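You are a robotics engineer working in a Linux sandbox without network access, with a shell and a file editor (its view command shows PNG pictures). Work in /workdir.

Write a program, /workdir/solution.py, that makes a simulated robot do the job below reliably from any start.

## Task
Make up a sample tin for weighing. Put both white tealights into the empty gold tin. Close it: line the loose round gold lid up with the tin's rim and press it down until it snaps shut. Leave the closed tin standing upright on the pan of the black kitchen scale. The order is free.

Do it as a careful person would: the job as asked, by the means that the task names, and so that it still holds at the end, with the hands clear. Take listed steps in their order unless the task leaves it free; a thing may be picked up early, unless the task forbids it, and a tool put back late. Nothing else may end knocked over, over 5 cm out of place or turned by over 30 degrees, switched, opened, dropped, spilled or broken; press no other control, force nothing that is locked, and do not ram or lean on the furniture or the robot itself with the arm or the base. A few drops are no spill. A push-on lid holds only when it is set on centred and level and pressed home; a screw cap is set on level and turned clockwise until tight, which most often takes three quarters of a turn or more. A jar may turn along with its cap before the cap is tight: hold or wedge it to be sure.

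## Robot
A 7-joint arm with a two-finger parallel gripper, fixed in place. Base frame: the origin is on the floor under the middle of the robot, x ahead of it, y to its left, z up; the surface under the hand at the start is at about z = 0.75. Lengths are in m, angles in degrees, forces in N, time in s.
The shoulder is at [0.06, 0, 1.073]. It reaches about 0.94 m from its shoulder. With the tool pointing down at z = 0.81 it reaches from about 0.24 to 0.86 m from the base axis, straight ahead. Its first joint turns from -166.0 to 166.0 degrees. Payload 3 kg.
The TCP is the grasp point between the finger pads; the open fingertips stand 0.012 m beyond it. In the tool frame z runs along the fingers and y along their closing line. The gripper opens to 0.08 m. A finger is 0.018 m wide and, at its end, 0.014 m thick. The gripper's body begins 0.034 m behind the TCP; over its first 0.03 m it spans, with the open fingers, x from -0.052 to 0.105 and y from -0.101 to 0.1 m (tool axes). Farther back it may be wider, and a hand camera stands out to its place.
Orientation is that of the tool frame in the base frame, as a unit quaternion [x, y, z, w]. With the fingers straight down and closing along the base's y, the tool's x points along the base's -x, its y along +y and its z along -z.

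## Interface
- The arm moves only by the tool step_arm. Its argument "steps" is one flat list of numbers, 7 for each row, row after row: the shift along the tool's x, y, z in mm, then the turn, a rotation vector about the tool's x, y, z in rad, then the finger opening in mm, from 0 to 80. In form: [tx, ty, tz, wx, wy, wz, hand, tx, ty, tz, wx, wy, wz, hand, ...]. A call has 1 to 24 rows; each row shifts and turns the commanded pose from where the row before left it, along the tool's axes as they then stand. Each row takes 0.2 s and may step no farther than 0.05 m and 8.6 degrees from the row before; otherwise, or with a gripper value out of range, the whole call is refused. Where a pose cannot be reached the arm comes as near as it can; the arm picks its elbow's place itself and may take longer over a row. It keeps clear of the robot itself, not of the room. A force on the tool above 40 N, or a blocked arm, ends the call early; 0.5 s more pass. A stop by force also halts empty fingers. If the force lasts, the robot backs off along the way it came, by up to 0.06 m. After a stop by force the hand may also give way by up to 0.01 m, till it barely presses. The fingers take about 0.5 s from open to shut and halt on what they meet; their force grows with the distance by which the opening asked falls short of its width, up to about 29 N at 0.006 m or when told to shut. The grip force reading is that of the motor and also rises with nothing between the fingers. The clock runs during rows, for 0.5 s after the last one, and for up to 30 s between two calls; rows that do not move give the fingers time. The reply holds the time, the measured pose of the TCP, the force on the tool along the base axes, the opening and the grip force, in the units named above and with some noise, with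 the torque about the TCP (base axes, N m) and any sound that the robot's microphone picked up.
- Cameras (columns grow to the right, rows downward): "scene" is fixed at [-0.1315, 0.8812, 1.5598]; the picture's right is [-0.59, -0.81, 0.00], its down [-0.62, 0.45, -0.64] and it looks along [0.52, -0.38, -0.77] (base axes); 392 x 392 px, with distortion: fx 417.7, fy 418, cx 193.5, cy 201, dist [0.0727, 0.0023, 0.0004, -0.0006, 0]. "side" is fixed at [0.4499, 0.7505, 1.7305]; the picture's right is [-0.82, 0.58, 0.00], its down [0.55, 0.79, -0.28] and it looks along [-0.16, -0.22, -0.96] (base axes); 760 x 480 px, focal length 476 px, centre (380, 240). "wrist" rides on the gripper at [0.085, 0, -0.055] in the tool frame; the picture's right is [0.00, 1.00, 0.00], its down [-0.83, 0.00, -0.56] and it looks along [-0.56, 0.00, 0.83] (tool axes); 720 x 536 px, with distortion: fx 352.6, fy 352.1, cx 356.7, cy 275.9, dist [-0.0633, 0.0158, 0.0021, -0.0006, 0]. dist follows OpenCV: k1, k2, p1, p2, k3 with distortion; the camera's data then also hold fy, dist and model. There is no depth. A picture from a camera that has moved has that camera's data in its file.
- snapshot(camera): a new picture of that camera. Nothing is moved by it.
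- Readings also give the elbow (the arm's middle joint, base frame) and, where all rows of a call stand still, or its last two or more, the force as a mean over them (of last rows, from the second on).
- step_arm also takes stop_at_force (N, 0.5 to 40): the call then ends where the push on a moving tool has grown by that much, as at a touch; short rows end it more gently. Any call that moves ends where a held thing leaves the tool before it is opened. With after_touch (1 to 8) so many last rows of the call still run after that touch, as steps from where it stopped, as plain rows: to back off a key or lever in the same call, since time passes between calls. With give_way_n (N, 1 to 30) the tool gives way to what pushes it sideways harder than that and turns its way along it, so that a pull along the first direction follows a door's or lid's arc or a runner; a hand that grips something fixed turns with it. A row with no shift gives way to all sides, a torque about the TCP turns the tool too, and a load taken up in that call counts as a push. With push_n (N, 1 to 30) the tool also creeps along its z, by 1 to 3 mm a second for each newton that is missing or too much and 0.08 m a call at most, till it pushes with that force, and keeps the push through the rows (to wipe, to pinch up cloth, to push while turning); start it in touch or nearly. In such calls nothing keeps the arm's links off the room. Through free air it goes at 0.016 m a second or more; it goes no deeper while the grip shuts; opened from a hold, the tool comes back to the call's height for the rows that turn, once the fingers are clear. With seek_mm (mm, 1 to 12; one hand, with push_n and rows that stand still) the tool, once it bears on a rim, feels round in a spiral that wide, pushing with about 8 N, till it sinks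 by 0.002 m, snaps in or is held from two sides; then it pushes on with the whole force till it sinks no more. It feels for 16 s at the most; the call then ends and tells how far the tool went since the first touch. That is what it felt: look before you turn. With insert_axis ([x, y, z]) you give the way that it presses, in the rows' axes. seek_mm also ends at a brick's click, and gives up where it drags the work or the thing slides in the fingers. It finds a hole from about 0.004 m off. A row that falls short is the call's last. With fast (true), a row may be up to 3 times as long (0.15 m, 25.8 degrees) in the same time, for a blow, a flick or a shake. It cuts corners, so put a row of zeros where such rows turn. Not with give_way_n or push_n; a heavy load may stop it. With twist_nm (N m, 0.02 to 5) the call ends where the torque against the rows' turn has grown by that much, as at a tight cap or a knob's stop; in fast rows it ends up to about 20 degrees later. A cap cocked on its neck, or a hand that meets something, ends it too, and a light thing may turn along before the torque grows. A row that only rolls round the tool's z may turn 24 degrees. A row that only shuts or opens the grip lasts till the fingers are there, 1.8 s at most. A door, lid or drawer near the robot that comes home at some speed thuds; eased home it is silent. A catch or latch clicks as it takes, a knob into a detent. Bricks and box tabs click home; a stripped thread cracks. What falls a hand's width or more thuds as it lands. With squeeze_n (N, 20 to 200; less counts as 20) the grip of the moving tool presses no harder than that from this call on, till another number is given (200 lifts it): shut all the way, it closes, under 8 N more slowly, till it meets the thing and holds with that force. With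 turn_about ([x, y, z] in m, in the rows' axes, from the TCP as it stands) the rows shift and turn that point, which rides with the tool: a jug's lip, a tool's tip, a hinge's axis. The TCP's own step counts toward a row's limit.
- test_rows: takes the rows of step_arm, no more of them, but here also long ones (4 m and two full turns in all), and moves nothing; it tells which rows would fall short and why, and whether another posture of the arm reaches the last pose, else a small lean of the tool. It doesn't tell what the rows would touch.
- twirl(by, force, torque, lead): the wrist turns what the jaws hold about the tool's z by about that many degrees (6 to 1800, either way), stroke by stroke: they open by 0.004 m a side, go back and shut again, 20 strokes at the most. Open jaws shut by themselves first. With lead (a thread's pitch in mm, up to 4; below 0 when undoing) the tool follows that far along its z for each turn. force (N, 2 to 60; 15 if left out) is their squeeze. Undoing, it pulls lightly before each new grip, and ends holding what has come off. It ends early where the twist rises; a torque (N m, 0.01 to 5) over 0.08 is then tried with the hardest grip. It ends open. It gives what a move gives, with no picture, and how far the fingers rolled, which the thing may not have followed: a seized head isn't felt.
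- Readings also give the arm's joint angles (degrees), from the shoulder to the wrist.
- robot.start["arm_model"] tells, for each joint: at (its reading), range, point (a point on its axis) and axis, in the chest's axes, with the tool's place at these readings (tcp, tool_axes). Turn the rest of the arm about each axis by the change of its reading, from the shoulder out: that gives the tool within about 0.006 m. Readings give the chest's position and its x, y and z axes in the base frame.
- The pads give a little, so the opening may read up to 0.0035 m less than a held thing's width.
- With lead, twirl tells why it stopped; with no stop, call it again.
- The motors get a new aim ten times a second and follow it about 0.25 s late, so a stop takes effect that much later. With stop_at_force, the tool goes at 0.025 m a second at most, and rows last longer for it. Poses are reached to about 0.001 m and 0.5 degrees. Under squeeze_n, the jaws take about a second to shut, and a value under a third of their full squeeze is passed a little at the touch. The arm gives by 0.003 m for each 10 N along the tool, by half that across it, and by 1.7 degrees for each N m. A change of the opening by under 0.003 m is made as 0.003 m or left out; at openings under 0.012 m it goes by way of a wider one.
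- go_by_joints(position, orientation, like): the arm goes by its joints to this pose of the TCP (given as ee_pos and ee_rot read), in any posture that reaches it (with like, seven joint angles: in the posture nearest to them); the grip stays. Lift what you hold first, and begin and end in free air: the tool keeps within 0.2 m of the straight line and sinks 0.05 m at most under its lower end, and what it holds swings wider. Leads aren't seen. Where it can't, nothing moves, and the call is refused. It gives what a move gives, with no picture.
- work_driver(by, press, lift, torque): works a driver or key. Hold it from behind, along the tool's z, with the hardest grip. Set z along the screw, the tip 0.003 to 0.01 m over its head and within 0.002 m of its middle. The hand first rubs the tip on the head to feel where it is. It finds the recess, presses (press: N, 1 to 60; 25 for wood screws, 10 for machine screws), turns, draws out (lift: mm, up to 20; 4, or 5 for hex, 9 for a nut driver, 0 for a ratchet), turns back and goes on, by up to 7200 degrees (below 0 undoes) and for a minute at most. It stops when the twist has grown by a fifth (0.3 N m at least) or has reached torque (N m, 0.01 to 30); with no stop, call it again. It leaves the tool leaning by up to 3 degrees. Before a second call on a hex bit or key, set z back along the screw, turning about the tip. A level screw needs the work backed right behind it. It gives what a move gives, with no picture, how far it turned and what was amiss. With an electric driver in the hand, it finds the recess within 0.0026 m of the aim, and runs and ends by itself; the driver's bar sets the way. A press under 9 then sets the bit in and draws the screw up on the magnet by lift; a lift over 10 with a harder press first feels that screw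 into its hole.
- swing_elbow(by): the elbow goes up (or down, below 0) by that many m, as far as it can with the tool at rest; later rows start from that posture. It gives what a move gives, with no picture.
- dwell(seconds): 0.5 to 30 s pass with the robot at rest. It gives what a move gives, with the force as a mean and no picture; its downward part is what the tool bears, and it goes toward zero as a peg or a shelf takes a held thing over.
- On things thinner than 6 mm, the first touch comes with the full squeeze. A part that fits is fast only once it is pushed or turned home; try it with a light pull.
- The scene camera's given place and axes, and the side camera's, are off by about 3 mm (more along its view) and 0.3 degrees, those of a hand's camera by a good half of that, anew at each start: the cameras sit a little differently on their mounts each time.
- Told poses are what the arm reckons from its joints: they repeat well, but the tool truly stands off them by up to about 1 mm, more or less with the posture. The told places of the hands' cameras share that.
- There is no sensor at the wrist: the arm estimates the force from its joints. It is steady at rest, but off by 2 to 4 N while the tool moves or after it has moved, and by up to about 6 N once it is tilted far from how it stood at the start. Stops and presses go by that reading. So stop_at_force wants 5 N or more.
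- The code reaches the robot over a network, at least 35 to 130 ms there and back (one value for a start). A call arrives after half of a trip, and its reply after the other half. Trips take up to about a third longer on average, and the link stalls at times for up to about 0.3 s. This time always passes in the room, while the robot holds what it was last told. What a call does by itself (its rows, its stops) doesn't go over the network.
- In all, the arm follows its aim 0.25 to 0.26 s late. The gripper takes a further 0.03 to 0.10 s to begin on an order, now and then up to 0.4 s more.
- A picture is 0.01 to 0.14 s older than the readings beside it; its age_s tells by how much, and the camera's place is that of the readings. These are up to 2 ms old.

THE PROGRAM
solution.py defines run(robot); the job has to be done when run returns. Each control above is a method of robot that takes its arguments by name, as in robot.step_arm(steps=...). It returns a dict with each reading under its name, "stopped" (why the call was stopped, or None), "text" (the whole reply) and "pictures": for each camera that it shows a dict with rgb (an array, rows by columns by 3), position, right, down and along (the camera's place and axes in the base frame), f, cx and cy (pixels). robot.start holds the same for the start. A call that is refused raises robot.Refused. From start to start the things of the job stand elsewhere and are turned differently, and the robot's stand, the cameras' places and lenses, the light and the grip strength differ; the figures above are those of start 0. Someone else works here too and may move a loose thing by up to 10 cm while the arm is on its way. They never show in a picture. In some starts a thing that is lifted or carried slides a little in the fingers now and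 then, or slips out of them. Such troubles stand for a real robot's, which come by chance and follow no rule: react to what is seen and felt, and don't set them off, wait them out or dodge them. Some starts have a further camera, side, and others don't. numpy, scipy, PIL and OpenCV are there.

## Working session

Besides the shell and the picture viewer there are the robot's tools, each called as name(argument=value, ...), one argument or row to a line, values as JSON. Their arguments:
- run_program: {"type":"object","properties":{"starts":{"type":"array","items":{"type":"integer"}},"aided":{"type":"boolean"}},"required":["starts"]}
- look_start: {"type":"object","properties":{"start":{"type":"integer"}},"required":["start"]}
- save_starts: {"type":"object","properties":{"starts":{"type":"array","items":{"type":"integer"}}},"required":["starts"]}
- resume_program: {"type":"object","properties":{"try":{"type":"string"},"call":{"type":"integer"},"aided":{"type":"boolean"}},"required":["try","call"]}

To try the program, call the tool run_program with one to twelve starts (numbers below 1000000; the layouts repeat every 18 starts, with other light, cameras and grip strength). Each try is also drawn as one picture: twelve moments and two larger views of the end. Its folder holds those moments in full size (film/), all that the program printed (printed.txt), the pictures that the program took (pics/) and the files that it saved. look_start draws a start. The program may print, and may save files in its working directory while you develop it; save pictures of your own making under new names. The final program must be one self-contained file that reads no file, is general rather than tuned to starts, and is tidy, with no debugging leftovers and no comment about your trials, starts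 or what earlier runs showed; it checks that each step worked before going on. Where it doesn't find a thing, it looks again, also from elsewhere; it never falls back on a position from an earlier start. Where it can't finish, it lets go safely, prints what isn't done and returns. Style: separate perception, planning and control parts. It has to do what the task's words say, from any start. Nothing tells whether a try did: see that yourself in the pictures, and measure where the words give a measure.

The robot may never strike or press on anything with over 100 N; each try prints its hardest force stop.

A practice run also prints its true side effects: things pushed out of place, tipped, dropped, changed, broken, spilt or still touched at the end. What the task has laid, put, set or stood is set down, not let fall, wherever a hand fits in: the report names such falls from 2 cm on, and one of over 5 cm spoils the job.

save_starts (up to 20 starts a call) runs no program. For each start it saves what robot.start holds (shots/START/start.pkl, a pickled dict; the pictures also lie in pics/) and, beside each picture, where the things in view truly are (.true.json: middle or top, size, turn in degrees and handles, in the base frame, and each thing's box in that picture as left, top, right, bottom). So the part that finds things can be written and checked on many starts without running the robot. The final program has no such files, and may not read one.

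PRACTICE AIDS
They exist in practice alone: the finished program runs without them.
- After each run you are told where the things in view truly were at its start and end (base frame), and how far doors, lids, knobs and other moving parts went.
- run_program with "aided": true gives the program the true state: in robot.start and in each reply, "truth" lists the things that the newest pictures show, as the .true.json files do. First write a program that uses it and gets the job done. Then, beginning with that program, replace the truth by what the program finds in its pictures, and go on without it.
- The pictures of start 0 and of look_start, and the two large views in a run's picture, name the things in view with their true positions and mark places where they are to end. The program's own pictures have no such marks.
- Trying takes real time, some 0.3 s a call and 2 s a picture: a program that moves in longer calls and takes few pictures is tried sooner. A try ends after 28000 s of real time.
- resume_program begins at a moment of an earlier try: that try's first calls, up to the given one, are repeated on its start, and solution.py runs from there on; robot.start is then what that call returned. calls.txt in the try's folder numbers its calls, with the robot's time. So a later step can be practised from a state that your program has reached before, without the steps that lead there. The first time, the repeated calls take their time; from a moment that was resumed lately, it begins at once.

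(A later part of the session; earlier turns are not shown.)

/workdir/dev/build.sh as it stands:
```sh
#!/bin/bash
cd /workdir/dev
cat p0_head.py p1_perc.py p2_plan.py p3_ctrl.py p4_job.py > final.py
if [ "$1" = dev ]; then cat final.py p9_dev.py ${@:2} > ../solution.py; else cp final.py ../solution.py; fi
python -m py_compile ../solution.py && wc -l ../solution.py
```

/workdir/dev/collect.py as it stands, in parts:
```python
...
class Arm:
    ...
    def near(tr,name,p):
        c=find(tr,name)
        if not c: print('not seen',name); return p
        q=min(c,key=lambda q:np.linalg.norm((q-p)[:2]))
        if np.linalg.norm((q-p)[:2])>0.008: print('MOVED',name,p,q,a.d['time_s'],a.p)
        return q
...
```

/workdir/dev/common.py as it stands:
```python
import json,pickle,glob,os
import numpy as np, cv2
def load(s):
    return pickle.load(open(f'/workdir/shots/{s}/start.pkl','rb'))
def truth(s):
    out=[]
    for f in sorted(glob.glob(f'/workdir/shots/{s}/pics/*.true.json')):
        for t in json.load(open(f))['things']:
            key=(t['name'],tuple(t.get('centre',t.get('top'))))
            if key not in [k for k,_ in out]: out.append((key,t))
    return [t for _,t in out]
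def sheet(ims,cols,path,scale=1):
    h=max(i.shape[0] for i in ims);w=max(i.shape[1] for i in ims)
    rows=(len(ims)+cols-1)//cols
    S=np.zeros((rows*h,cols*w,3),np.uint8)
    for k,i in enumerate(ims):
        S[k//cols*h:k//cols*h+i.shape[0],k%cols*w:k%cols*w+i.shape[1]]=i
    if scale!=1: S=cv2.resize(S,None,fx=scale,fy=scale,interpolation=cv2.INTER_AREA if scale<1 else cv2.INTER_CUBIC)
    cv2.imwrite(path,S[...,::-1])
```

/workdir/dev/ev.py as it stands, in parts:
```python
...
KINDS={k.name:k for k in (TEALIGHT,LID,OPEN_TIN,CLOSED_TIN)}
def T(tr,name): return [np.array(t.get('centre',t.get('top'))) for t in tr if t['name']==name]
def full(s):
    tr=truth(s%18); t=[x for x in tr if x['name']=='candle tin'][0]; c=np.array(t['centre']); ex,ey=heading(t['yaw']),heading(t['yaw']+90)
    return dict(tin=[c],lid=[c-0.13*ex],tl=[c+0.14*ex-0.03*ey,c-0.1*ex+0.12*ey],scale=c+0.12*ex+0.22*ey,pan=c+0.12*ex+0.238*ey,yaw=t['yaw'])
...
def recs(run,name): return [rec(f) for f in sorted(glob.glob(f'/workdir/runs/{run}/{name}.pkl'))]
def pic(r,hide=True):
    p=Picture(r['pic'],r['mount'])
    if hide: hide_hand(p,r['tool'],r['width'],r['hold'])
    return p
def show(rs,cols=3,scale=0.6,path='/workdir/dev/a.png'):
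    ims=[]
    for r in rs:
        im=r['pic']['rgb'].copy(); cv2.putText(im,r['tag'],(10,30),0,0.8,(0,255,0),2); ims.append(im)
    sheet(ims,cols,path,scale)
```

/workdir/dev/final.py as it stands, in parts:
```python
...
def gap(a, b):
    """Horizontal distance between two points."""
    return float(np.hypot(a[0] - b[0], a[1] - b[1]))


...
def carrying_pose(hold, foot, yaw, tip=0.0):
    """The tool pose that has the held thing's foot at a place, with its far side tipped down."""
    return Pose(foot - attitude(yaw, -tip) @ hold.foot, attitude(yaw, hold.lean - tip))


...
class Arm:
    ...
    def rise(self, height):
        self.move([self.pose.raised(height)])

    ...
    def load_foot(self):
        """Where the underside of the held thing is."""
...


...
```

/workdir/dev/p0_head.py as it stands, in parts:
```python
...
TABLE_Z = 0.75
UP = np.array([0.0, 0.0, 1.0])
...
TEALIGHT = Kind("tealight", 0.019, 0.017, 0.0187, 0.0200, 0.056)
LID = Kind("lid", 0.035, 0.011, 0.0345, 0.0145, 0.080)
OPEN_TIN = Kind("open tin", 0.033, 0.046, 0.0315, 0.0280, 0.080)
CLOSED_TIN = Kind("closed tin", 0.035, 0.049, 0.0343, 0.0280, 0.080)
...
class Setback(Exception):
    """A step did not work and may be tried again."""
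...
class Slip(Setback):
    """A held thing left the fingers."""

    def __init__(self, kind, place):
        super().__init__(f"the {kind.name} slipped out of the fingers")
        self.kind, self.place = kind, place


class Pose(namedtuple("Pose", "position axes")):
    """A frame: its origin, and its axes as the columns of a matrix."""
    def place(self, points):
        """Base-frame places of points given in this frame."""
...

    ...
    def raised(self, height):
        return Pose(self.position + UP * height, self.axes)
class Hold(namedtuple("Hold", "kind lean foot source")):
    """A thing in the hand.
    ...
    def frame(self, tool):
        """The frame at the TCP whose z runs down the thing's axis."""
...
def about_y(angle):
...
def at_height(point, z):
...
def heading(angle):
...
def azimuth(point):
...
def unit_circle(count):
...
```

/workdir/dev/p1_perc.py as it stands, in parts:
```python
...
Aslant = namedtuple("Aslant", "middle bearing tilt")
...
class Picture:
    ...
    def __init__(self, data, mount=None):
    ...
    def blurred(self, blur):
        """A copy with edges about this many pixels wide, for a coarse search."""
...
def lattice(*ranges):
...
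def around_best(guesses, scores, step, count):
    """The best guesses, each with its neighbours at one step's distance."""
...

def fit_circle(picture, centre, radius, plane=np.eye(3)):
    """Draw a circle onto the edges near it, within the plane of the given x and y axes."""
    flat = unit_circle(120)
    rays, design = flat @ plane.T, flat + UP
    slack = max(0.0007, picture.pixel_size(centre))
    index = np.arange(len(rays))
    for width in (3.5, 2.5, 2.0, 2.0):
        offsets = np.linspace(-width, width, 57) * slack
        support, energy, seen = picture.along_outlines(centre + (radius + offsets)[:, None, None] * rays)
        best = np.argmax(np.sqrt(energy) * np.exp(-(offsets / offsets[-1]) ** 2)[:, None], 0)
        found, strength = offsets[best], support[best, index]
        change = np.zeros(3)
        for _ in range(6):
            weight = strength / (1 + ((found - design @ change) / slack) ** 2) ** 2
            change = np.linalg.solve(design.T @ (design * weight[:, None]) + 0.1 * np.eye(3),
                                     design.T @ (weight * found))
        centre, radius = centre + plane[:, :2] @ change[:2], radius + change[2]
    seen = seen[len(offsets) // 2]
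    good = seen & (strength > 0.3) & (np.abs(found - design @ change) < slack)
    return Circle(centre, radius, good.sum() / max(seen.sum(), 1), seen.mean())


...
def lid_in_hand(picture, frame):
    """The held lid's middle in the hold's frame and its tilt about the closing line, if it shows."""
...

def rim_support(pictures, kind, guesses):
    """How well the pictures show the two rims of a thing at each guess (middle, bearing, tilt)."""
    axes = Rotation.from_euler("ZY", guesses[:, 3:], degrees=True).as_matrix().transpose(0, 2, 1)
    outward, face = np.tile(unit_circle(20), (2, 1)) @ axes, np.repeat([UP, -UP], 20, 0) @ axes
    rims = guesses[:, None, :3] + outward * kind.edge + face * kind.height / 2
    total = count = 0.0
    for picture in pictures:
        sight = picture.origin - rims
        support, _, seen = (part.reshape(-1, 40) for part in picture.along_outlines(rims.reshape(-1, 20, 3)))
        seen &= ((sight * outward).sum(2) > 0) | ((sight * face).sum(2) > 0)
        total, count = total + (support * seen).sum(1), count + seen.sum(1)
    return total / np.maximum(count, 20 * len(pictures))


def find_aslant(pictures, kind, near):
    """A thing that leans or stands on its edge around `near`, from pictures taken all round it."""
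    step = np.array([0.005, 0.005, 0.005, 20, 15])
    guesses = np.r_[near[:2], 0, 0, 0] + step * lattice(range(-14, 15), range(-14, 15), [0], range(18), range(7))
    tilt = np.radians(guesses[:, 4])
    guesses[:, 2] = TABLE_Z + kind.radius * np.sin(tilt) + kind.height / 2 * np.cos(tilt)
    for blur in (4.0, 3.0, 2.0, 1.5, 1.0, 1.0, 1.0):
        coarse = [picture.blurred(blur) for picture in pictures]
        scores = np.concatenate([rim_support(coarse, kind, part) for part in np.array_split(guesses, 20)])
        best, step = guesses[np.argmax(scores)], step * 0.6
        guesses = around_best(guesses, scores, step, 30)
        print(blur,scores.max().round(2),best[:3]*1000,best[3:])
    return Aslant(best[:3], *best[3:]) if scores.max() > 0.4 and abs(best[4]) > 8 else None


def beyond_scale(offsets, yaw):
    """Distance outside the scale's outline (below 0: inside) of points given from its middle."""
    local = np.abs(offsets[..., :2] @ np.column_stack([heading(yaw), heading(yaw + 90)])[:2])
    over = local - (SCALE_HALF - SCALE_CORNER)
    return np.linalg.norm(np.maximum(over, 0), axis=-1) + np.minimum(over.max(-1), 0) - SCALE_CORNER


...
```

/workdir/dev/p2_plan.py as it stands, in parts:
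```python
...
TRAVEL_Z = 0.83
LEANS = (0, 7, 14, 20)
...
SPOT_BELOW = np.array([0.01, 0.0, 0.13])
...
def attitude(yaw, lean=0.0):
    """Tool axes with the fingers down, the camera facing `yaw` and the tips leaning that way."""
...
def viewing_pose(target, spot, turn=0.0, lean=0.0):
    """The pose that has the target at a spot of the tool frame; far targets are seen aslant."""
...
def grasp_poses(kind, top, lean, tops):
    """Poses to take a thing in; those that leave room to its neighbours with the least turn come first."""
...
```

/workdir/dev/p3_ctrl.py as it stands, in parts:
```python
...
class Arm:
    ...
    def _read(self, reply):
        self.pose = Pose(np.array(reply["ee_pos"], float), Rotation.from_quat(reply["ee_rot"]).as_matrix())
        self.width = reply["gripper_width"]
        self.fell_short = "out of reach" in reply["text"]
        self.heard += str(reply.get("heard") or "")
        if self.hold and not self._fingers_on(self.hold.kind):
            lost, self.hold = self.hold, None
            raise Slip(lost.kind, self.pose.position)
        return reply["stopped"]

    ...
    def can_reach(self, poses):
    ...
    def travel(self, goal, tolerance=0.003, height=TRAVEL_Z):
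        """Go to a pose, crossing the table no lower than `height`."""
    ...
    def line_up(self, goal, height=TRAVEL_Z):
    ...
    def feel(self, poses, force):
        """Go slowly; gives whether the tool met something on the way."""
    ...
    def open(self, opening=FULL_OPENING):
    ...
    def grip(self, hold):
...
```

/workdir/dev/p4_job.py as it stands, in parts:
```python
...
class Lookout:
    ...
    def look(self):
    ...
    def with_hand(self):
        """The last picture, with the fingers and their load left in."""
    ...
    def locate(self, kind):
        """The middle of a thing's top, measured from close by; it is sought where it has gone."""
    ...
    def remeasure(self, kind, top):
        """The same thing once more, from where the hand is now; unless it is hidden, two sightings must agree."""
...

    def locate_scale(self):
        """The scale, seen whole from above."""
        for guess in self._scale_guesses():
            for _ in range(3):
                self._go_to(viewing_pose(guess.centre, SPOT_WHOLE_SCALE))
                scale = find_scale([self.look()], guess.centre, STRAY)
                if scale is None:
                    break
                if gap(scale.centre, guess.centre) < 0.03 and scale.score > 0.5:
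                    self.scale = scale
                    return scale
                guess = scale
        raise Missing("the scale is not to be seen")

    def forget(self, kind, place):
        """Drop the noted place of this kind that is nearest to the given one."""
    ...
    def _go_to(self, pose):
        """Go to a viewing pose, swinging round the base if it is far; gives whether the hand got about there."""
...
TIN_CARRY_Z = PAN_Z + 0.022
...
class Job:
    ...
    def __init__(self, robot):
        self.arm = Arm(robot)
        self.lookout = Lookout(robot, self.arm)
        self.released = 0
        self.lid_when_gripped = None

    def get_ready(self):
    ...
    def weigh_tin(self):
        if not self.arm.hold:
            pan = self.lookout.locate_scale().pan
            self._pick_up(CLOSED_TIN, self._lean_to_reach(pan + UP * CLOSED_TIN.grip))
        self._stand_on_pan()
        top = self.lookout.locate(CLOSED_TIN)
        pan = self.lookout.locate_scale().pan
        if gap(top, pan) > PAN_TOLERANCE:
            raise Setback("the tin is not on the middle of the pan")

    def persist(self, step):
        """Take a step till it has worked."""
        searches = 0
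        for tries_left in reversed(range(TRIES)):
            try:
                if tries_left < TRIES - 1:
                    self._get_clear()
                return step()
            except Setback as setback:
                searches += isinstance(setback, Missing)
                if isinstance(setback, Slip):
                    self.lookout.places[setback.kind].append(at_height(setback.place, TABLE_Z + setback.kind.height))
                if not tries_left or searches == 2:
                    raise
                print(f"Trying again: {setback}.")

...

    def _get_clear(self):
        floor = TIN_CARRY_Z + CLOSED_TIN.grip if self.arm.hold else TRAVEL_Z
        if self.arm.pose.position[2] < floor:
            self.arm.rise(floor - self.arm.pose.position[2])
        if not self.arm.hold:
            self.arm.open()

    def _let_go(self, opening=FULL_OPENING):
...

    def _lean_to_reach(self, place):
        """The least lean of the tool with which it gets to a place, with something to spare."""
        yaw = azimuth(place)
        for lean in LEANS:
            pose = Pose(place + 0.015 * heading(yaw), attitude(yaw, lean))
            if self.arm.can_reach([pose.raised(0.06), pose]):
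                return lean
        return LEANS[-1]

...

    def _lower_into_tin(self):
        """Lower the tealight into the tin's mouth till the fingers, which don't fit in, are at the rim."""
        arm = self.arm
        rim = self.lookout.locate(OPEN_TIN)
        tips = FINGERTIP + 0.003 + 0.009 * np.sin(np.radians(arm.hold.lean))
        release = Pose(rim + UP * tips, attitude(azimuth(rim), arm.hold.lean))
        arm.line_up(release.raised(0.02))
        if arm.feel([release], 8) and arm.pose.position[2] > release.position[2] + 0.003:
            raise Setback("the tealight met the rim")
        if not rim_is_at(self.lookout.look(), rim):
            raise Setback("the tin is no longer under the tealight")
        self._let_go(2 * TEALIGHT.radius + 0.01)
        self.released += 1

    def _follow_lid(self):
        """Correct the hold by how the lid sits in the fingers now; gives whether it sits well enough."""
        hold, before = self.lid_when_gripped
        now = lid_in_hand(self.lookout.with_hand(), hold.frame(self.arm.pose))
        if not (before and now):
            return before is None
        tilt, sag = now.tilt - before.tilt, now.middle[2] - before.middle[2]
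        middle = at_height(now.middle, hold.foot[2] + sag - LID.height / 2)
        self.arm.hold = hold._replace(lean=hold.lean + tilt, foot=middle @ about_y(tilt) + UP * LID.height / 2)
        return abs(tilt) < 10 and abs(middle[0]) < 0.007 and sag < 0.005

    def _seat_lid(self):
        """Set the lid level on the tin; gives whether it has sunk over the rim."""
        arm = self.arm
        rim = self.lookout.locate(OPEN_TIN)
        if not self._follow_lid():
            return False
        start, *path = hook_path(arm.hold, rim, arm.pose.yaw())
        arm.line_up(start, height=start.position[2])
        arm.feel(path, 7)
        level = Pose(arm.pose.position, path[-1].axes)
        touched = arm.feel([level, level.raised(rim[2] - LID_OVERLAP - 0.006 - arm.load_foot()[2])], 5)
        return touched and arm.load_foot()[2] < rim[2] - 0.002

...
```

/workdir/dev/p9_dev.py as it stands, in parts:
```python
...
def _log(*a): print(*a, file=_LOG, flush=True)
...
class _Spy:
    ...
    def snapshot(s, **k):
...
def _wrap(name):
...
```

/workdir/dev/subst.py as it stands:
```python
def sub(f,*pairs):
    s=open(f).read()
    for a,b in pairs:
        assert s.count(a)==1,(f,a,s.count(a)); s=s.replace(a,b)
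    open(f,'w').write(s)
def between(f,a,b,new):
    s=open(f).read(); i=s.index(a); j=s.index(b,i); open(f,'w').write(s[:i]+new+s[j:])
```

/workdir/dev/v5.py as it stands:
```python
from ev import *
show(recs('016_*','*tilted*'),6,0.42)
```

```bash
cd /workdir/dev && python - <<'E'
from subst import *
between('p1_perc.py','def find_aslant','def beyond_scale','''def find_aslant(pictures, kind, near, rims):
    """A thing that leans or stands on its edge around `near`, outside the tin, from pictures all round it."""
    step = np.array([0.005, 0.005, 0.006, 20, 15])
    guesses = np.r_[near[:2], 0, 0, 0] + step * lattice(range(-14, 15), range(-14, 15), (0, 3), range(18), range(7))
    tilt = np.radians(guesses[:, 4])
    guesses[:, 2] += TABLE_Z + kind.radius * np.sin(tilt) + kind.height / 2 * np.cos(tilt)
    for rim in rims:
        guesses = guesses[np.linalg.norm(guesses[:, :2] - rim[:2], axis=1) > 0.028]
    for blur in (4.0, 3.0, 2.0, 1.5, 1.0, 1.0, 1.0):
        coarse = [picture.blurred(blur) for picture in pictures]
        scores = np.concatenate([rim_support(coarse, kind, part) for part in np.array_split(guesses, 40)])
        best, step = guesses[np.argmax(scores)], step * 0.6
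        guesses = around_best(guesses, scores, step, 30)
    return Aslant(best[:3], *best[3:]) if scores.max() > 0.36 and abs(best[4]) > 8 else None


''')
sub('p1_perc.py',
('''def fit_circle(picture, centre, radius, plane=np.eye(3)):
    """Draw a circle onto the edges near it, within the plane of the given x and y axes."""
    flat = unit_circle(120)
    rays, design = flat @ plane.T, flat + UP
''','''def fit_circle(picture, centre, radius):
    """Draw a level circle onto the edges near it."""
    rays = unit_circle(120)
    design = rays + UP
'''),
('centre + plane[:, :2] @ change[:2], radius','centre + at_height(change, 0), radius'))
sub('p0_head.py',
('''    def __init__(self, kind, place):
        super().__init__(f"the {kind.name} slipped out of the fingers")
        self.kind, self.place = kind, place''','''    def __init__(self, hold, place):
        super().__init__(f"the {hold.kind.name} slipped out of the fingers")
        self.hold, self.place = hold, place'''))
sub('p3_ctrl.py',('Slip(lost.kind, self','Slip(lost, self'))
open('p2_plan.py','a').write('''def righting_grasp(aslant):
    """The pose that takes a tilted thing across its level diameter, and a lean from which it settles flat."""
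    turn = 0 if heading(aslant.bearing) @ heading(azimuth(aslant.middle)) > 0 else 180
    lean = -aslant.tilt if turn or aslant.tilt > 80 else aslant.tilt
    return Pose(aslant.middle + UP * 0.004, attitude(aslant.bearing + turn)), np.clip(lean, -42, 15)


''')
sub('p4_job.py',
('''    def locate_scale(self):''','''    def inspect(self, kind, place):
        """Look all round the place where a thing has come down; gives how it lies if that is not flat."""
        pictures = [self.look() for turn in (-115, 115, 0) if self._go_to(viewing_pose(place, SPOT_BELOW, turn))]
        return find_aslant(pictures, kind, place, self.places[OPEN_TIN]) if len(pictures) > 1 else None

    def locate_scale(self):'''),
('''        self.lid_when_gripped = None
''','''        self.slip = None
'''),
('''                    self._get_clear()
                return step()''','''                    self._recover()
                return step()'''),
('''                    self.lookout.places[setback.kind].append(at_height(setback.place, TABLE_Z + setback.kind.height))
''','''                    self.slip = setback
'''),
('''    def _get_clear(self):''','''    def _recover(self):
        """Get clear; after a slip, note where the thing went, and put it back flat if it lies aslant."""
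        self._get_clear()
        if self.slip and not self.arm.hold:
            hold = self.slip.hold
            top = at_height(self.slip.place, TABLE_Z + hold.kind.height)
            aslant = self.lookout.inspect(hold.kind, top)
            if aslant:
                grasp, lean = righting_grasp(aslant)
                self._reach_down(hold.kind, grasp)
                self.arm.grip(hold._replace(lean=lean))
            else:
                self.lookout.places[hold.kind].append(top)
        if self.slip and self.arm.hold:
            self._put_back()
        self.slip = None

    def _get_clear(self):'''),
('''            self._pick_up(CLOSED_TIN, self._lean_to_reach(pan + UP * CLOSED_TIN.grip))''','''            self._pick_up(CLOSED_TIN, sorted(LEANS, key=lambda lean: not self._reaches(pan, lean)))'''),
)
between('p4_job.py','    def _lean_to_reach','    def _lower_into_tin','''    def _reaches(self, pan, lean):
        """Whether the tool gets the tin to the pan with this lean, with something to spare."""
        pose = Pose(pan + UP * CLOSED_TIN.grip + 0.015 * heading(azimuth(pan)), attitude(azimuth(pan), lean))
        return lean == LEANS[-1] or self.arm.can_reach([pose.raised(0.06), pose])

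    def _choose_grasp(self, kind, top, leans):
        neighbours = self.lookout.neighbours(top)
        for lean in leans:
            for pose in grasp_poses(kind, top, lean, neighbours)[:5]:
                if self.arm.can_reach([pose.raised(0.07), pose]):
                    return pose, lean
        raise Setback(f"the {kind.name} is out of reach")

    def _reach_down(self, kind, grasp):
        arm = self.arm
        arm.opening = kind.opening
        arm.line_up(grasp.raised(0.055 + kind.height - kind.grip))
        if arm.feel([grasp], 8) and arm.pose.position[2] > grasp.position[2] + 0.002:
            raise Setback(f"the hand met something on its way down to the {kind.name}")

    def _pick_up(self, kind, leans=LEANS):
        top = self.lookout.locate(kind)
        grasp, lean = self._choose_grasp(kind, top, leans)
        self.arm.travel(Pose(top + UP * 0.06, grasp.axes))
        top = self.lookout.remeasure(kind, top)
        foot = top - UP * kind.height
        self._reach_down(kind, Pose(foot + UP * kind.grip, grasp.axes))
        self.arm.grip(Hold(kind, lean, UP * (self.arm.pose.position[2] - foot[2]), foot))
        self.lookout.forget(kind, top)

    def _put_back(self):
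        """Stand the held thing where it was taken from."""
        hold = self.arm.hold
        top = hold.source + UP * hold.kind.height
        grasp, _ = self._choose_grasp(hold.kind, top, [hold.lean, 0])
        self.arm.travel(grasp.raised(0.05), height=TRAVEL_Z + 0.02)
        self.arm.feel([grasp.raised(-0.008)], 6)
        self.lookout.places[hold.kind].append(top)
        self._let_go(hold.kind.opening)

''')
between('p4_job.py','    def _follow_lid','    def _seat_lid','''    def _follow_lid(self):
        """Correct the hold by how the lid sits in the fingers now; gives whether it sits well enough."""
        hold = self.arm.hold
        lid = lid_in_hand(self.lookout.with_hand(), hold.frame(self.arm.pose))
        if lid:
            hold = hold._replace(lean=hold.lean + lid.tilt, foot=lid.middle @ about_y(lid.tilt) + UP * LID.height / 2)
        self.arm.hold = hold
        return -15 < hold.lean < 25 and abs(hold.foot[0]) < 0.007 and hold.foot[2] < LID.grip + 0.005

''')
E
./build.sh dev; cat > e11.py <<'E'
from ev import *
import time,ev
src=open('p1_perc.py').read(); src=src[src.index('def find_aslant'):src.index('def beyond_scale')]
exec(src.replace('    return Aslant','    print(scores.max().round(2),best[:3]*1000,best[3:])\n    return Aslant'),ev.__dict__)
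for d in sorted(glob.glob('/workdir/runs/016_*')):
    rs=recs(d.split('/')[-1],'*tilted*'); near=rs[1]['tool'].place(SPOT_BELOW)
    t=[x for x in rs[1]['truth'] if x['name']=='tin lid'][0]; t0=time.time()
    print(d,t['centre'],t['tilt'],t['yaw']); 
    for k in (LID,TEALIGHT,CLOSED_TIN): ev.find_aslant([pic(r) for r in rs],k,near,T(rs[1]['truth'],'candle tin'))
    print(time.time()-t0)
rs=recs('015_start31','01[567]_*'); print(ev.find_aslant([pic(r) for r in rs],TEALIGHT,rs[0]['tool'].place(SPOT_BELOW),T(rs[1]['truth'],'candle tin')))
E
python e11.py
```

```text
1189 ../solution.py
/workdir/runs/016_start37 [0.314, 0.447, 0.785] 67 82.0
0.52 [312.91 446.67 785.22] [-12.62  67.7 ]
0.3 [318.26 445.13 769.86] [348.19  72.54]
0.23 [301.07 442.25 795.76] [350.78  71.12]
17.656392812728882
/workdir/runs/016_start38 [0.205, 0.48, 0.782] 54 112.0
0.62 [204.73 480.15 782.09] [47.38 54.  ]
0.35 [285.11 554.53 776.28] [89.41 51.  ]
0.21 [276.85 554.64 800.11] [90.27 56.76]
19.81894326210022
/workdir/runs/016_start39 [0.126, 0.545, 0.783] 119 -62.0
0.6 [124.79 545.49 782.48] [101.56  61.3 ]
0.3 [131.65 552.36 769.34] [98.34 65.4 ]
0.24 [174.75 623.65 814.74] [-0.93 74.53]
20.76246476173401
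/workdir/runs/016_start40 [0.218, 0.447, 0.783] 60 91.0
0.56 [216.79 446.27 782.33] [ 1.56 60.47]
0.22 [227.   452.67 767.14] [10.76 79.77]
0.22 [203.55 448.19 789.98] [ 0.   73.52]
19.533419132232666
/workdir/runs/016_start41 [0.084, 0.465, 0.789] 29 104.0
0.48 [ 83.24 465.39 787.85] [162.98  29.4 ]
0.26 [ 58.12 490.6  791.51] [136.5   58.52]
0.27 [ 89.76 462.26 766.2 ] [336.08 -16.86]
19.62853765487671
/workdir/runs/016_start42 [0.165, 0.513, 0.783] 58 95.0
0.56 [164.6  512.49 783.38] [15.2  59.22]
0.32 [170.22 520.56 766.4 ] [20.93 75.  ]
0.26 [189.44 518.41 798.98] [15.2  56.89]
17.32872772216797
0.25 [ 431.   -150.31  766.13] [45.59 81.64]
None
```

```bash
cd /workdir/dev && sed -i 's/return -15 < hold.lean < 25 and/return -12 < hold.lean < 22 and/' p4_job.py && cat > d_stage.py <<'E'
_wrap('find_aslant')
_done = set(); _R = []
def _rng(job):
    if not _R: _R.append(np.random.default_rng(int(np.asarray(job.arm.robot.start['pictures']['scene']['rgb']).sum())))
    return _R[0]
def _lose(job, name, opening=0.08):
    arm = job.arm; hold = arm.hold; p = arm.pose.position
    arm.open(opening); arm.open(); arm.rise(0.07); arm.travel(viewing_pose(at_height(p, 0.77), SPOT_BELOW)); arm.robot.snapshot(camera='wrist')
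    t = sorted([t for t in arm.robot.truth if t['name'] == name], key=lambda t: gap(t['centre'], p))[0]
    _log('DROP', t); print('STAGED', name, t['centre'], t['tilt'])
    raise Slip(hold, p + heading(_rng(job).uniform(0, 360)) * _rng(job).uniform(0, 0.04))
def _stage(name, f):
    g = getattr(Job, name)
    def h(job):
        if name not in _done:
            _done.add(name); f(job)
        return g(job)
    setattr(Job, name, h)
def _tl(job):
    arm = job.arm; job._pick_up(TEALIGHT, [20]); rim = job.lookout.places[OPEN_TIN][0]
    way = np.degrees(np.arctan2(*(arm.hold.source - rim)[1::-1])) + _rng(job).uniform(-15, 15)
    p = at_height(rim, 0.772) + heading(way) * _rng(job).uniform(0.052, 0.07)
    yaw = way if abs((way - azimuth(p) + 180) % 360 - 180) < 120 else azimuth(p) - 100
    arm.rise(0.09); arm.travel(Pose(p + UP * 0.08, attitude(yaw, -54))); arm.feel([Pose(p, arm.pose.axes)], 7); _lose(job, 'tealight', 0.046)
def _lid(job):
    arm = job.arm; rim = job.lookout.locate(OPEN_TIN)
    p = at_height(rim, 0.822) + heading(_rng(job).uniform(0, 360)) * _rng(job).uniform(0.04, 0.06)
    arm.travel(Pose(p, arm.pose.axes)); _lose(job, 'tin lid')
def _tin(job):
    arm = job.arm; s = job.lookout.scale; a = arm.load_foot(); d = _rng(job).uniform(0.003, 0.022)
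    pts = a + np.linspace(0, 1, 300)[:, None] * (s.pan - a); p = pts[np.argmin(np.abs(beyond_scale(pts - s.centre, s.yaw) - d))]
    g = carrying_pose(arm.hold, at_height(p, TIN_CARRY_Z), azimuth(p)); arm.travel(g, height=g.position[2]); _lose(job, 'candle tin')
_stage('fill_tin', _tl); _stage('_seat_lid', _lid); _stage('_stand_on_pan', _tin)
E
./build.sh dev d_stage.py
```

```text
1222 ../solution.py
```

run_program(
  starts=[43,44,45,46,47,48],
  aided=true,
)

```text
start 43: the program ran to its end; ended at 272 s after 190 calls; force stops 0; side effects: none; picture: runs/017_start43/film.png
truly, at the start (base frame, m): tealight middle [0.32, 0.52, 0.758], turned 0.0 degrees; candle tin middle [0.18, 0.55, 0.773], turned 0.0 degrees; tealight middle [0.08, 0.67, 0.758], turned 0.0 degrees; kitchen scale pan top [0.3, 0.788, 0.768], turned 0.0 degrees; tin lid middle [0.05, 0.55, 0.755], turned 0.0 degrees; kitchen scale tare button middle [0.355, 0.684, 0.769], slid to -0.0 (shut 0.0, open 0.002)
truly, at the end (base frame, m): tealight middle [0.3, 0.78, 0.797], turned 149.0 degrees; candle tin middle [0.303, 0.79, 0.791], turned -6.0 degrees; tealight middle [0.296, 0.784, 0.78], turned 14.0 degrees; kitchen scale pan top [0.3, 0.788, 0.768], turned 0.0 degrees; tin lid middle [0.303, 0.79, 0.812], turned 118.0 degrees; kitchen scale tare button middle [0.355, 0.684, 0.769], slid to -0.0 (shut 0.0, open 0.002); kitchen scale middle [0.3, 0.77, 0.759], turned 0.0 degrees; stirring stick middle [0.153, 0.91, 0.829], turned 0.0 degrees; stirrer pot middle [0.13, 0.91, 0.79], turned 0.0 degrees; wax pellet tub middle [0.23, 1.03, 0.803], turned 0.0 degrees; fragrance bottle cap middle [0.024, 0.949, 0.805], turned 14.0 degrees; dial middle [0.4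, 1.05, 0.798], turned to 0.0 degrees (shut 0.0, open 355.0); fragrance bottle middle [0.024, 0.949, 0.779], turned 14.0 degrees; melter power switch middle [0.624, 0.857, 0.81], turned to 90.0 degrees (shut 0.0, open 90.0); kitchen timer middle [0.4, 1.05, 0.767], turned 0.0 degrees; fragrance bottle cap middle [-0.038, 0.931, 0.805], turned 2.0 degrees
truly, parts that move: kitchen scale tare button slides from 0 (shut) to 2 (open) mm: -0 at the start, -0 to -0 on the way, -0 at the end; melter power switch turns from 0 (shut) to 90 (open) degrees: 90 at the start, 90 to 90 on the way, 90 at the end; dial turns from 0 (shut) to 355 (open) degrees: 0 at the start, 0 to 0 on the way, 0 at the end
STAGED tealight [0.23, 0.523, 0.769] 90
Trying again: the tealight slipped out of the fingers.
STAGED tin lid [0.172, 0.586, 0.783] 58
Trying again: the lid slipped out of the fingers.
STAGED candle tin [0.23, 0.638, 0.783] 24
Trying again: the closed tin slipped out of the fingers.
Done: the closed tin stands on the scale with both tealights in it.

start 44: the program ran to its end; ended at 190 s after 143 calls; force stops 0; side effects: none; picture: runs/017_start44/film.png
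truly, at the start (base frame, m): tealight middle [0.37, 0.42, 0.758], turned 0.0 degrees; candle tin middle [0.23, 0.45, 0.773], turned 0.0 degrees; tealight middle [0.13, 0.57, 0.758], turned 0.0 degrees; kitchen scale pan top [0.35, 0.688, 0.768], turned 0.0 degrees; short candle wick middle [-0.145, 0.63, 0.756], turned 96.0 degrees; short candle wick middle [-0.17, 0.63, 0.756], turned 93.0 degrees; short candle wick middle [-0.196, 0.63, 0.756], turned 90.0 degrees; wooden wick holder middle [-0.085, 0.64, 0.751], turned 88.0 degrees; wooden wick holder middle [-0.055, 0.64, 0.751], turned 95.0 degrees; tin lid middle [0.1, 0.45, 0.755], turned 0.0 degrees; wooden gift tag middle [-0.195, 0.76, 0.751], turned 3.0 degrees; fragrance bottle cap middle [-0.05, 0.825, 0.805], turned -10.0 degrees; tealight glass middle [-0.46, 0.503, 0.764], turned 0.0 degrees
truly, at the end (base frame, m): tealight middle [0.35, 0.474, 0.769], turned -133.0 degrees; candle tin middle [0.304, 0.51, 0.773], turned 6.0 degrees; tealight middle [0.303, 0.51, 0.762], turned -15.0 degrees; kitchen scale pan top [0.35, 0.688, 0.768], turned 0.0 degrees
truly, parts that move: kitchen scale tare button slides from 0 (shut) to 2 (open) mm: -0 at the start, -0 to -0 on the way, -0 at the end; melter power switch turns from 0 (shut) to 90 (open) degrees: 90 at the start, 90 to 90 on the way, 90 at the end; dial turns from 0 (shut) to 355 (open) degrees: 0 at the start, 0 to 0 on the way, 0 at the end; melter thermostat turns from 0 (shut) to 135 (open) degrees: 45 at the start, 45 to 45 on the way, 45 at the end
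Trying again: the views of the tin disagree.
STAGED tealight [0.35, 0.474, 0.769] 90
Trying again: the tealight slipped out of the fingers.
Trying again: no tealight is to be seen.
Stopped, because no tealight is to be seen. Not done: putting both tealights into the tin; closing the tin; standing the tin on the scale.

start 45: the program ran to its end; ended at 160 s after 124 calls; force stops 0; side effects: none; picture: runs/017_start45/film.png
truly, at the start (base frame, m): tealight middle [0.488, 0.177, 0.758], turned -45.0 degrees; candle tin middle [0.41, 0.297, 0.773], turned -45.0 degrees; tealight middle [0.424, 0.453, 0.758], turned -45.0 degrees; kitchen scale pan top [0.663, 0.38, 0.768], turned -45.0 degrees; tin lid middle [0.318, 0.389, 0.755], turned -45.0 degrees; wooden wick holder middle [0.343, 0.633, 0.751], turned 50.0 degrees; wooden wick holder middle [0.322, 0.654, 0.751], turned 43.0 degrees; short candle wick middle [0.272, 0.689, 0.756], turned 51.0 degrees; short candle wick middle [0.254, 0.707, 0.756], turned 48.0 degrees; short candle wick middle [0.236, 0.725, 0.756], turned 45.0 degrees
truly, at the end (base frame, m): tealight middle [0.458, 0.253, 0.769], turned -132.0 degrees; candle tin middle [0.354, 0.302, 0.773], turned -49.0 degrees; tealight middle [0.353, 0.302, 0.762], turned -51.0 degrees; kitchen scale pan top [0.663, 0.38, 0.768], turned -45.0 degrees
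truly, parts that move: kitchen scale tare button slides from 0 (shut) to 2 (open) mm: -0 at the start, -0 to -0 on the way, -0 at the end; dial turns from 0 (shut) to 355 (open) degrees: 0 at the start, 0 to 0 on the way, 0 at the end
STAGED tealight [0.458, 0.253, 0.769] 90
Trying again: the tealight slipped out of the fingers.
Trying again: no tealight is to be seen.
Stopped, because no tealight is to be seen. Not done: putting both tealights into the tin; closing the tin; standing the tin on the scale.

start 46: the program ran to its end; ended at 333 s after 238 calls; force stops 0; side effects: tin tipped; picture: runs/017_start46/film.png
truly, at the start (base frame, m): tealight middle [0.37, 0.52, 0.758], turned 0.0 degrees; candle tin middle [0.23, 0.55, 0.773], turned 0.0 degrees; tealight middle [0.13, 0.67, 0.758], turned 0.0 degrees; kitchen scale pan top [0.35, 0.788, 0.768], turned 0.0 degrees; tin lid middle [0.1, 0.55, 0.755], turned 0.0 degrees
truly, at the end (base frame, m): tealight middle [0.268, 0.592, 0.775], turned -26.0 degrees; candle tin middle [0.267, 0.605, 0.784], turned -8.0 degrees; tealight middle [0.268, 0.611, 0.773], turned -6.0 degrees; kitchen scale pan top [0.35, 0.788, 0.768], turned 0.0 degrees
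truly, parts that move: kitchen scale tare button slides from 0 (shut) to 2 (open) mm: -0 at the start, -0 to -0 on the way, -0 at the end; melter power switch turns from 0 (shut) to 90 (open) degrees: 90 at the start, 90 to 90 on the way, 90 at the end; dial turns from 0 (shut) to 355 (open) degrees: 0 at the start, 0 to 0 on the way, 0 at the end
STAGED tealight [0.286, 0.532, 0.769] 90
Trying again: the tealight slipped out of the fingers.
STAGED tin lid [0.204, 0.521, 0.782] 55
Trying again: the lid slipped out of the fingers.
STAGED candle tin [0.267, 0.605, 0.784] 87
Trying again: the closed tin slipped out of the fingers.
Trying again: no closed tin is to be seen.
Stopped, because no closed tin is to be seen. Not done: standing the tin on the scale.

start 47: the program ran to its end; ended at 278 s after 197 calls; force stops 0; side effects: none; picture: runs/017_start47/film.png
truly, at the start (base frame, m): tealight middle [0.523, 0.212, 0.758], turned -45.0 degrees; candle tin middle [0.445, 0.333, 0.773], turned -45.0 degrees; tealight middle [0.459, 0.488, 0.758], turned -45.0 degrees; kitchen scale pan top [0.698, 0.416, 0.768], turned -45.0 degrees
truly, at the end (base frame, m): tealight middle [0.693, 0.409, 0.797], turned 57.0 degrees; candle tin middle [0.7, 0.416, 0.791], turned -42.0 degrees; tealight middle [0.694, 0.409, 0.78], turned -88.0 degrees; kitchen scale pan top [0.698, 0.416, 0.768], turned -45.0 degrees; tin lid middle [0.7, 0.416, 0.812], turned -174.0 degrees; kitchen scale tare button middle [0.664, 0.304, 0.769], slid to -0.0 (shut 0.0, open 0.002); kitchen scale middle [0.686, 0.403, 0.759], turned -45.0 degrees; stirring stick middle [0.68, 0.607, 0.829], turned -45.0 degrees; stirrer pot middle [0.664, 0.623, 0.79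], turned -45.0 degrees; wax pellet tub middle [0.82, 0.637, 0.803], turned -45.0 degrees; fragrance bottle cap middle [0.617, 0.725, 0.805], turned -31.0 degrees; dial middle [0.954, 0.531, 0.798], turned to 0.0 degrees (shut 0.0, open 355.0); melter power switch middle [0.977, 0.236, 0.81], turned to 90.0 degrees (shut 0.0, open 90.0); fragrance bottle middle [0.617, 0.725, 0.779], turned -31.0 degrees; kitchen timer middle [0.954, 0.531, 0.767], turned -45.0 degrees; wax tap middle [1.006, 0.175, 0.964], turned to 0.0 degrees (shut 0.0, open 90.0)
truly, parts that move: kitchen scale tare button slides from 0 (shut) to 2 (open) mm: -0 at the start, -0 to -0 on the way, -0 at the end; melter power switch turns from 0 (shut) to 90 (open) degrees: 90 at the start, 90 to 90 on the way, 90 at the end; dial turns from 0 (shut) to 355 (open) degrees: 0 at the start, 0 to 0 on the way, 0 at the end; wax tap turns from 0 (shut) to 90 (open) degrees: 0 at the start, 0 to 0 on the way, 0 at the end
STAGED tealight [0.462, 0.282, 0.769] 90
Trying again: the tealight slipped out of the fingers.
STAGED tin lid [0.406, 0.322, 0.781] 53
Trying again: the lid slipped out of the fingers.
STAGED candle tin [0.544, 0.36, 0.783] 26
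Trying again: the closed tin slipped out of the fingers.
Done: the closed tin stands on the scale with both tealights in it.

start 48: the program ran to its end; ended at 335 s after 278 calls; force stops 1, the hardest at 42 N; side effects: tin tipped; picture: runs/017_start48/film.png
truly, at the start (base frame, m): tealight middle [0.27, 0.42, 0.758], turned 0.0 degrees; candle tin middle [0.13, 0.45, 0.773], turned 0.0 degrees; tealight middle [0.03, 0.57, 0.758], turned 0.0 degrees; kitchen scale pan top [0.25, 0.688, 0.768], turned 0.0 degrees
truly, at the end (base frame, m): tealight middle [0.169, 0.493, 0.775], turned 168.0 degrees; candle tin middle [0.169, 0.507, 0.784], turned -10.0 degrees; tealight middle [0.169, 0.513, 0.773], turned -16.0 degrees; kitchen scale pan top [0.25, 0.688, 0.768], turned 0.0 degrees
truly, parts that move: kitchen scale tare button slides from 0 (shut) to 2 (open) mm: -0 at the start, -0 to -0 on the way, -0 at the end; melter power switch turns from 0 (shut) to 90 (open) degrees: 90 at the start, 90 to 90 on the way, 90 at the end; wax tap turns from 0 (shut) to 90 (open) degrees: 0 at the start, 0 to 0 on the way, 0 at the end; dial turns from 0 (shut) to 355 (open) degrees: 0 at the start, 0 to 0 on the way, 0 at the end; melter thermostat turns from 0 (shut) to 135 (open) degrees: 45 at the start, 45 to 45 on the way, 45 at the end
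STAGED tealight [0.179, 0.422, 0.769] 90
Trying again: the tealight slipped out of the fingers.
STAGED tin lid [0.108, 0.418, 0.782] 56
Trying again: the lid slipped out of the fingers.
STAGED candle tin [0.169, 0.507, 0.784] 87
Trying again: the closed tin slipped out of the fingers.
Trying again: no closed tin is to be seen.
Trying again: the arm was stopped (stopped in row 1: the force on the tool passed its limit at 42 N (the readings are from after the stop); the commanded pose is now the measured one).
Trying again: the closed tin is no longer where it was.
Stopped, because no closed tin is to be seen. Not done: standing the tin on the scale.
```

```bash
cd /workdir/dev && grep -h "DROP\|find_aslant" ../runs/017_*/log.txt | cut -c1-150; grep -n -B8 -A6 "passed its limit" ../runs/017_start48/log.txt | cut -c1-200; cat > e11.py <<'E'
from ev import *
import time,ev,sys
src=open('p1_perc.py').read(); src=src[src.index('def rim_support'):src.index('def beyond_scale')]
exec(src.replace('    return Aslant','    print("   ",scores.max().round(2),best[:3]*1000,best[3:])\n    return Aslant'),ev.__dict__)
rs=recs(sys.argv[1],'*inspect'+(sys.argv[2] if len(sys.argv)>2 else '')+'*')
for i in range(0,len(rs),3):
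    g=rs[i:i+3]; near=g[2]['tool'].place(SPOT_BELOW); k={k.name.replace(' ',''):k for k in KINDS.values()}[g[0]['tag'].split('-')[1]]
    name={'tealight':'tealight','lid':'tin lid','closed tin':'candle tin'}[k.name]
    print(g[0]['tag'],[(x['centre'],x['tilt'],round(gap(x['centre'],near),3)) for x in g[2]['truth'] if x['name']==name])
    ev.find_aslant([pic(r) for r in g],k,near,[] if k is CLOSED_TIN else [at_height(t,0.796) for t in T(g[2]['truth'],'candle tin')])
E
python e11.py '017_*'; cat > v5.py <<'E'
from ev import *
show(recs('017_start4[45]','*inspect-tea*')+recs('017_start4[68]','*inspect-clo*'),6,0.42)
E
python v5.py
```

```text
DROP {'name': 'tealight', 'centre': [0.23, 0.523, 0.769], 'size': [0.038, 0.038, 0.017], 'yaw': -118.0, 'tilt': 90, 'foot_top_z': [0.747, 0.791]}
    find_aslant tealight Aslant(middle=([0.2305, 0.5219, 0.7665]), bearing=(331.38688), tilt=(91.05984))
DROP {'name': 'tin lid', 'centre': [0.172, 0.586, 0.783], 'size': [0.072, 0.07, 0.011], 'yaw': 81.0, 'tilt': 58, 'foot_top_z': [0.743, 0.822]}
    find_aslant lid Aslant(middle=([0.1721, 0.5853, 0.7805]), bearing=(104.43520000000001), tilt=(58.39584))
DROP {'name': 'candle tin', 'centre': [0.23, 0.638, 0.783], 'size': [0.066, 0.066, 0.046], 'yaw': 0.0, 'tilt': 24, 'foot_top_z': [0.746, 0.82]}
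    find_aslant closed tin Aslant(middle=([0.231 , 0.6366, 0.7835]), bearing=(259.76320000000004), tilt=(25.104))
DROP {'name': 'tealight', 'centre': [0.35, 0.474, 0.769], 'size': [0.038, 0.038, 0.017], 'yaw': -133.0, 'tilt': 90, 'foot_top_z': [0.747, 0.791]}
    find_aslant tealight None
DROP {'name': 'tealight', 'centre': [0.458, 0.253, 0.769], 'size': [0.038, 0.038, 0.017], 'yaw': -132.0, 'tilt': 90, 'foot_top_z': [0.748, 0.79]}
    find_aslant tealight None
DROP {'name': 'tealight', 'centre': [0.286, 0.532, 0.769], 'size': [0.038, 0.038, 0.017], 'yaw': -111.0, 'tilt': 90, 'foot_top_z': [0.749, 0.789]}
    find_aslant tealight Aslant(middle=([0.2871, 0.5312, 0.7693]), bearing=(339.06688), tilt=(90.36))
DROP {'name': 'tin lid', 'centre': [0.204, 0.521, 0.782], 'size': [0.072, 0.07, 0.011], 'yaw': 104.0, 'tilt': 55, 'foot_top_z': [0.738, 0.826]}
    find_aslant lid Aslant(middle=([0.2052, 0.5206, 0.7813]), bearing=(225.54111999999998), tilt=(54.7776))
DROP {'name': 'candle tin', 'centre': [0.267, 0.605, 0.784], 'size': [0.066, 0.066, 0.046], 'yaw': -8.0, 'tilt': 87, 'foot_top_z': [0.741, 0.826]}
    find_aslant closed tin None
DROP {'name': 'tealight', 'centre': [0.462, 0.282, 0.769], 'size': [0.038, 0.038, 0.017], 'yaw': -160.0, 'tilt': 90, 'foot_top_z': [0.748, 0.791]}
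    find_aslant tealight Aslant(middle=([0.461 , 0.282 , 0.7682]), bearing=(109.96992), tilt=(88.94016))
DROP {'name': 'tin lid', 'centre': [0.406, 0.322, 0.781], 'size': [0.072, 0.07, 0.011], 'yaw': 64.0, 'tilt': 53, 'foot_top_z': [0.738, 0.824]}
    find_aslant lid Aslant(middle=([0.4055, 0.3222, 0.7792]), bearing=(191.89632), tilt=(53.2224))
DROP {'name': 'candle tin', 'centre': [0.544, 0.36, 0.783], 'size': [0.066, 0.066, 0.046], 'yaw': -48.0, 'tilt': 26, 'foot_top_z': [0.746, 0.821]}
    find_aslant closed tin Aslant(middle=([0.542 , 0.3605, 0.7839]), bearing=(211.38688), tilt=(26.544))
DROP {'name': 'tealight', 'centre': [0.179, 0.422, 0.769], 'size': [0.038, 0.038, 0.017], 'yaw': -118.0, 'tilt': 90, 'foot_top_z': [0.747, 0.791]}
    find_aslant tealight Aslant(middle=([0.1803, 0.4234, 0.7687]), bearing=(331.37791999999996), tilt=(90.0))
DROP {'name': 'tin lid', 'centre': [0.108, 0.418, 0.782], 'size': [0.072, 0.07, 0.011], 'yaw': 76.0, 'tilt': 56, 'foot_top_z': [0.744, 0.821]}
    find_aslant lid Aslant(middle=([0.109 , 0.4195, 0.7808]), bearing=(234.35008), tilt=(56.85984))
DROP {'name': 'candle tin', 'centre': [0.169, 0.507, 0.784], 'size': [0.066, 0.066, 0.046], 'yaw': -10.0, 'tilt': 87, 'foot_top_z': [0.741, 0.827]}
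    find_aslant closed tin None
282-PIC 58 visit:closedtin search locate pick_up weigh_tin
283-    find_round closed tin [Circle(centre=([0.679 , 0.5663, 0.799 ]), radius=(0.03389695614731262), quality=(0.7583333333333333), seen=(1.0))]
284-    find_round closed tin []
285-286.8 move/travel/go_to [0.6568, 0.5465, 0.9258] [-2.2, -1.4, -0.3] 0.0798   
286-PIC 59 visit:closedtin search locate pick_up weigh_tin
287-    find_round closed tin [Circle(centre=([0.6791, 0.5659, 0.799 ]), radius=(0.03341016688245191), quality=(0.7166666666666667), seen=(1.0))]
288-    find_round closed tin []
289-288.8 move/travel/pick_up [0.6798, 0.5677, 0.8741] [-6.2, -6.6, 20.0] 0.0798   
290:289.8 move/travel/pick_up [0.6807, 0.5699, 0.8738] [0.0, -2.0, 3.6] 0.0798 stopped in row 1: the force on the tool passed its limit at 42 N (the readings are from after the stop); the commanded po
291-290.8 open/get_clear/recover [0.6814, 0.5691, 0.8741] [-1.7, -2.2, 4.2] 0.0798   
292-294.1 move/travel/go_to [0.2339, 0.6163, 0.9562] [0.4, -1.3, 0.6] 0.0798   
293-PIC 60 locate_scale weigh_tin
294-    find_scale Scale(centre=([0.2506, 0.6735, 0.768 ]), yaw=92, pan=([0.25  , 0.6915, 0.768 ]), score=(0.9118763102725367))
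295-297.6 move/travel/go_to [0.6569, 0.5467, 0.9251] [-1.4, -1.0, -0.2] 0.0798   
296-PIC 61 visit:closedtin locate pick_up weigh_tin
017_start43/008_inspect-tealight [([0.23, 0.523, 0.769], 90, 0.033), ([0.08, 0.67, 0.758], 0, 0.201)]
    0.29 [214.37 531.16 768.25] [151.81  84.  ]
017_start43/025_inspect-lid [([0.172, 0.586, 0.783], 58, 0.033)]
    0.58 [172.22 585.32 780.51] [104.85  58.24]
017_start43/034_inspect-closedtin [([0.23, 0.638, 0.783], 24, 0.026)]
    0.49 [230.68 636.77 783.47] [260.01  25.17]
017_start44/014_inspect-tealight [([0.35, 0.474, 0.769], 90, 0.031), ([0.13, 0.57, 0.758], 0, 0.234)]
    0.35 [358.85 563.95 771.3 ] [269.56  86.76]
017_start45/008_inspect-tealight [([0.458, 0.253, 0.769], 90, 0.013), ([0.424, 0.453, 0.758], 0, 0.216)]
    0.35 [457.77 252.87 767.52] [318.44  90.  ]
017_start46/008_inspect-tealight [([0.286, 0.532, 0.769], 90, 0.025), ([0.13, 0.67, 0.758], 0, 0.234)]
    0.41 [287.1  531.36 769.6 ] [338.44  90.36]
017_start46/026_inspect-lid [([0.204, 0.521, 0.782], 55, 0.01)]
    0.55 [205.23 520.7  781.39] [224.8   54.78]
017_start46/035_inspect-closedtin [([0.267, 0.605, 0.784], 87, 0.045)]
    0.3 [291.07 718.63 787.02] [180.   90.7]
017_start47/008_inspect-tealight [([0.462, 0.282, 0.769], 90, 0.027), ([0.459, 0.488, 0.758], 0, 0.231)]
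    0.42 [460.91 281.93 768.41] [109.34  88.83]
017_start47/025_inspect-lid [([0.406, 0.322, 0.781], 53, 0.047)]
    0.52 [405.52 322.11 779.25] [191.28  53.22]
017_start47/034_inspect-closedtin [([0.544, 0.36, 0.783], 26, 0.018)]
    0.45 [541.96 360.56 783.93] [211.24  26.64]
017_start48/008_inspect-tealight [([0.179, 0.422, 0.769], 90, 0.007), ([0.03, 0.57, 0.758], 0, 0.214)]
    0.39 [180.2  423.22 768.6 ] [331.38  90.  ]
017_start48/026_inspect-lid [([0.108, 0.418, 0.782], 56, 0.058)]
    0.58 [108.97 419.4  780.76] [235.28  56.4 ]
017_start48/035_inspect-closedtin [([0.169, 0.507, 0.784], 87, 0.054)]
    0.35 [169.17 504.63 780.38] [80.   93.92]
```

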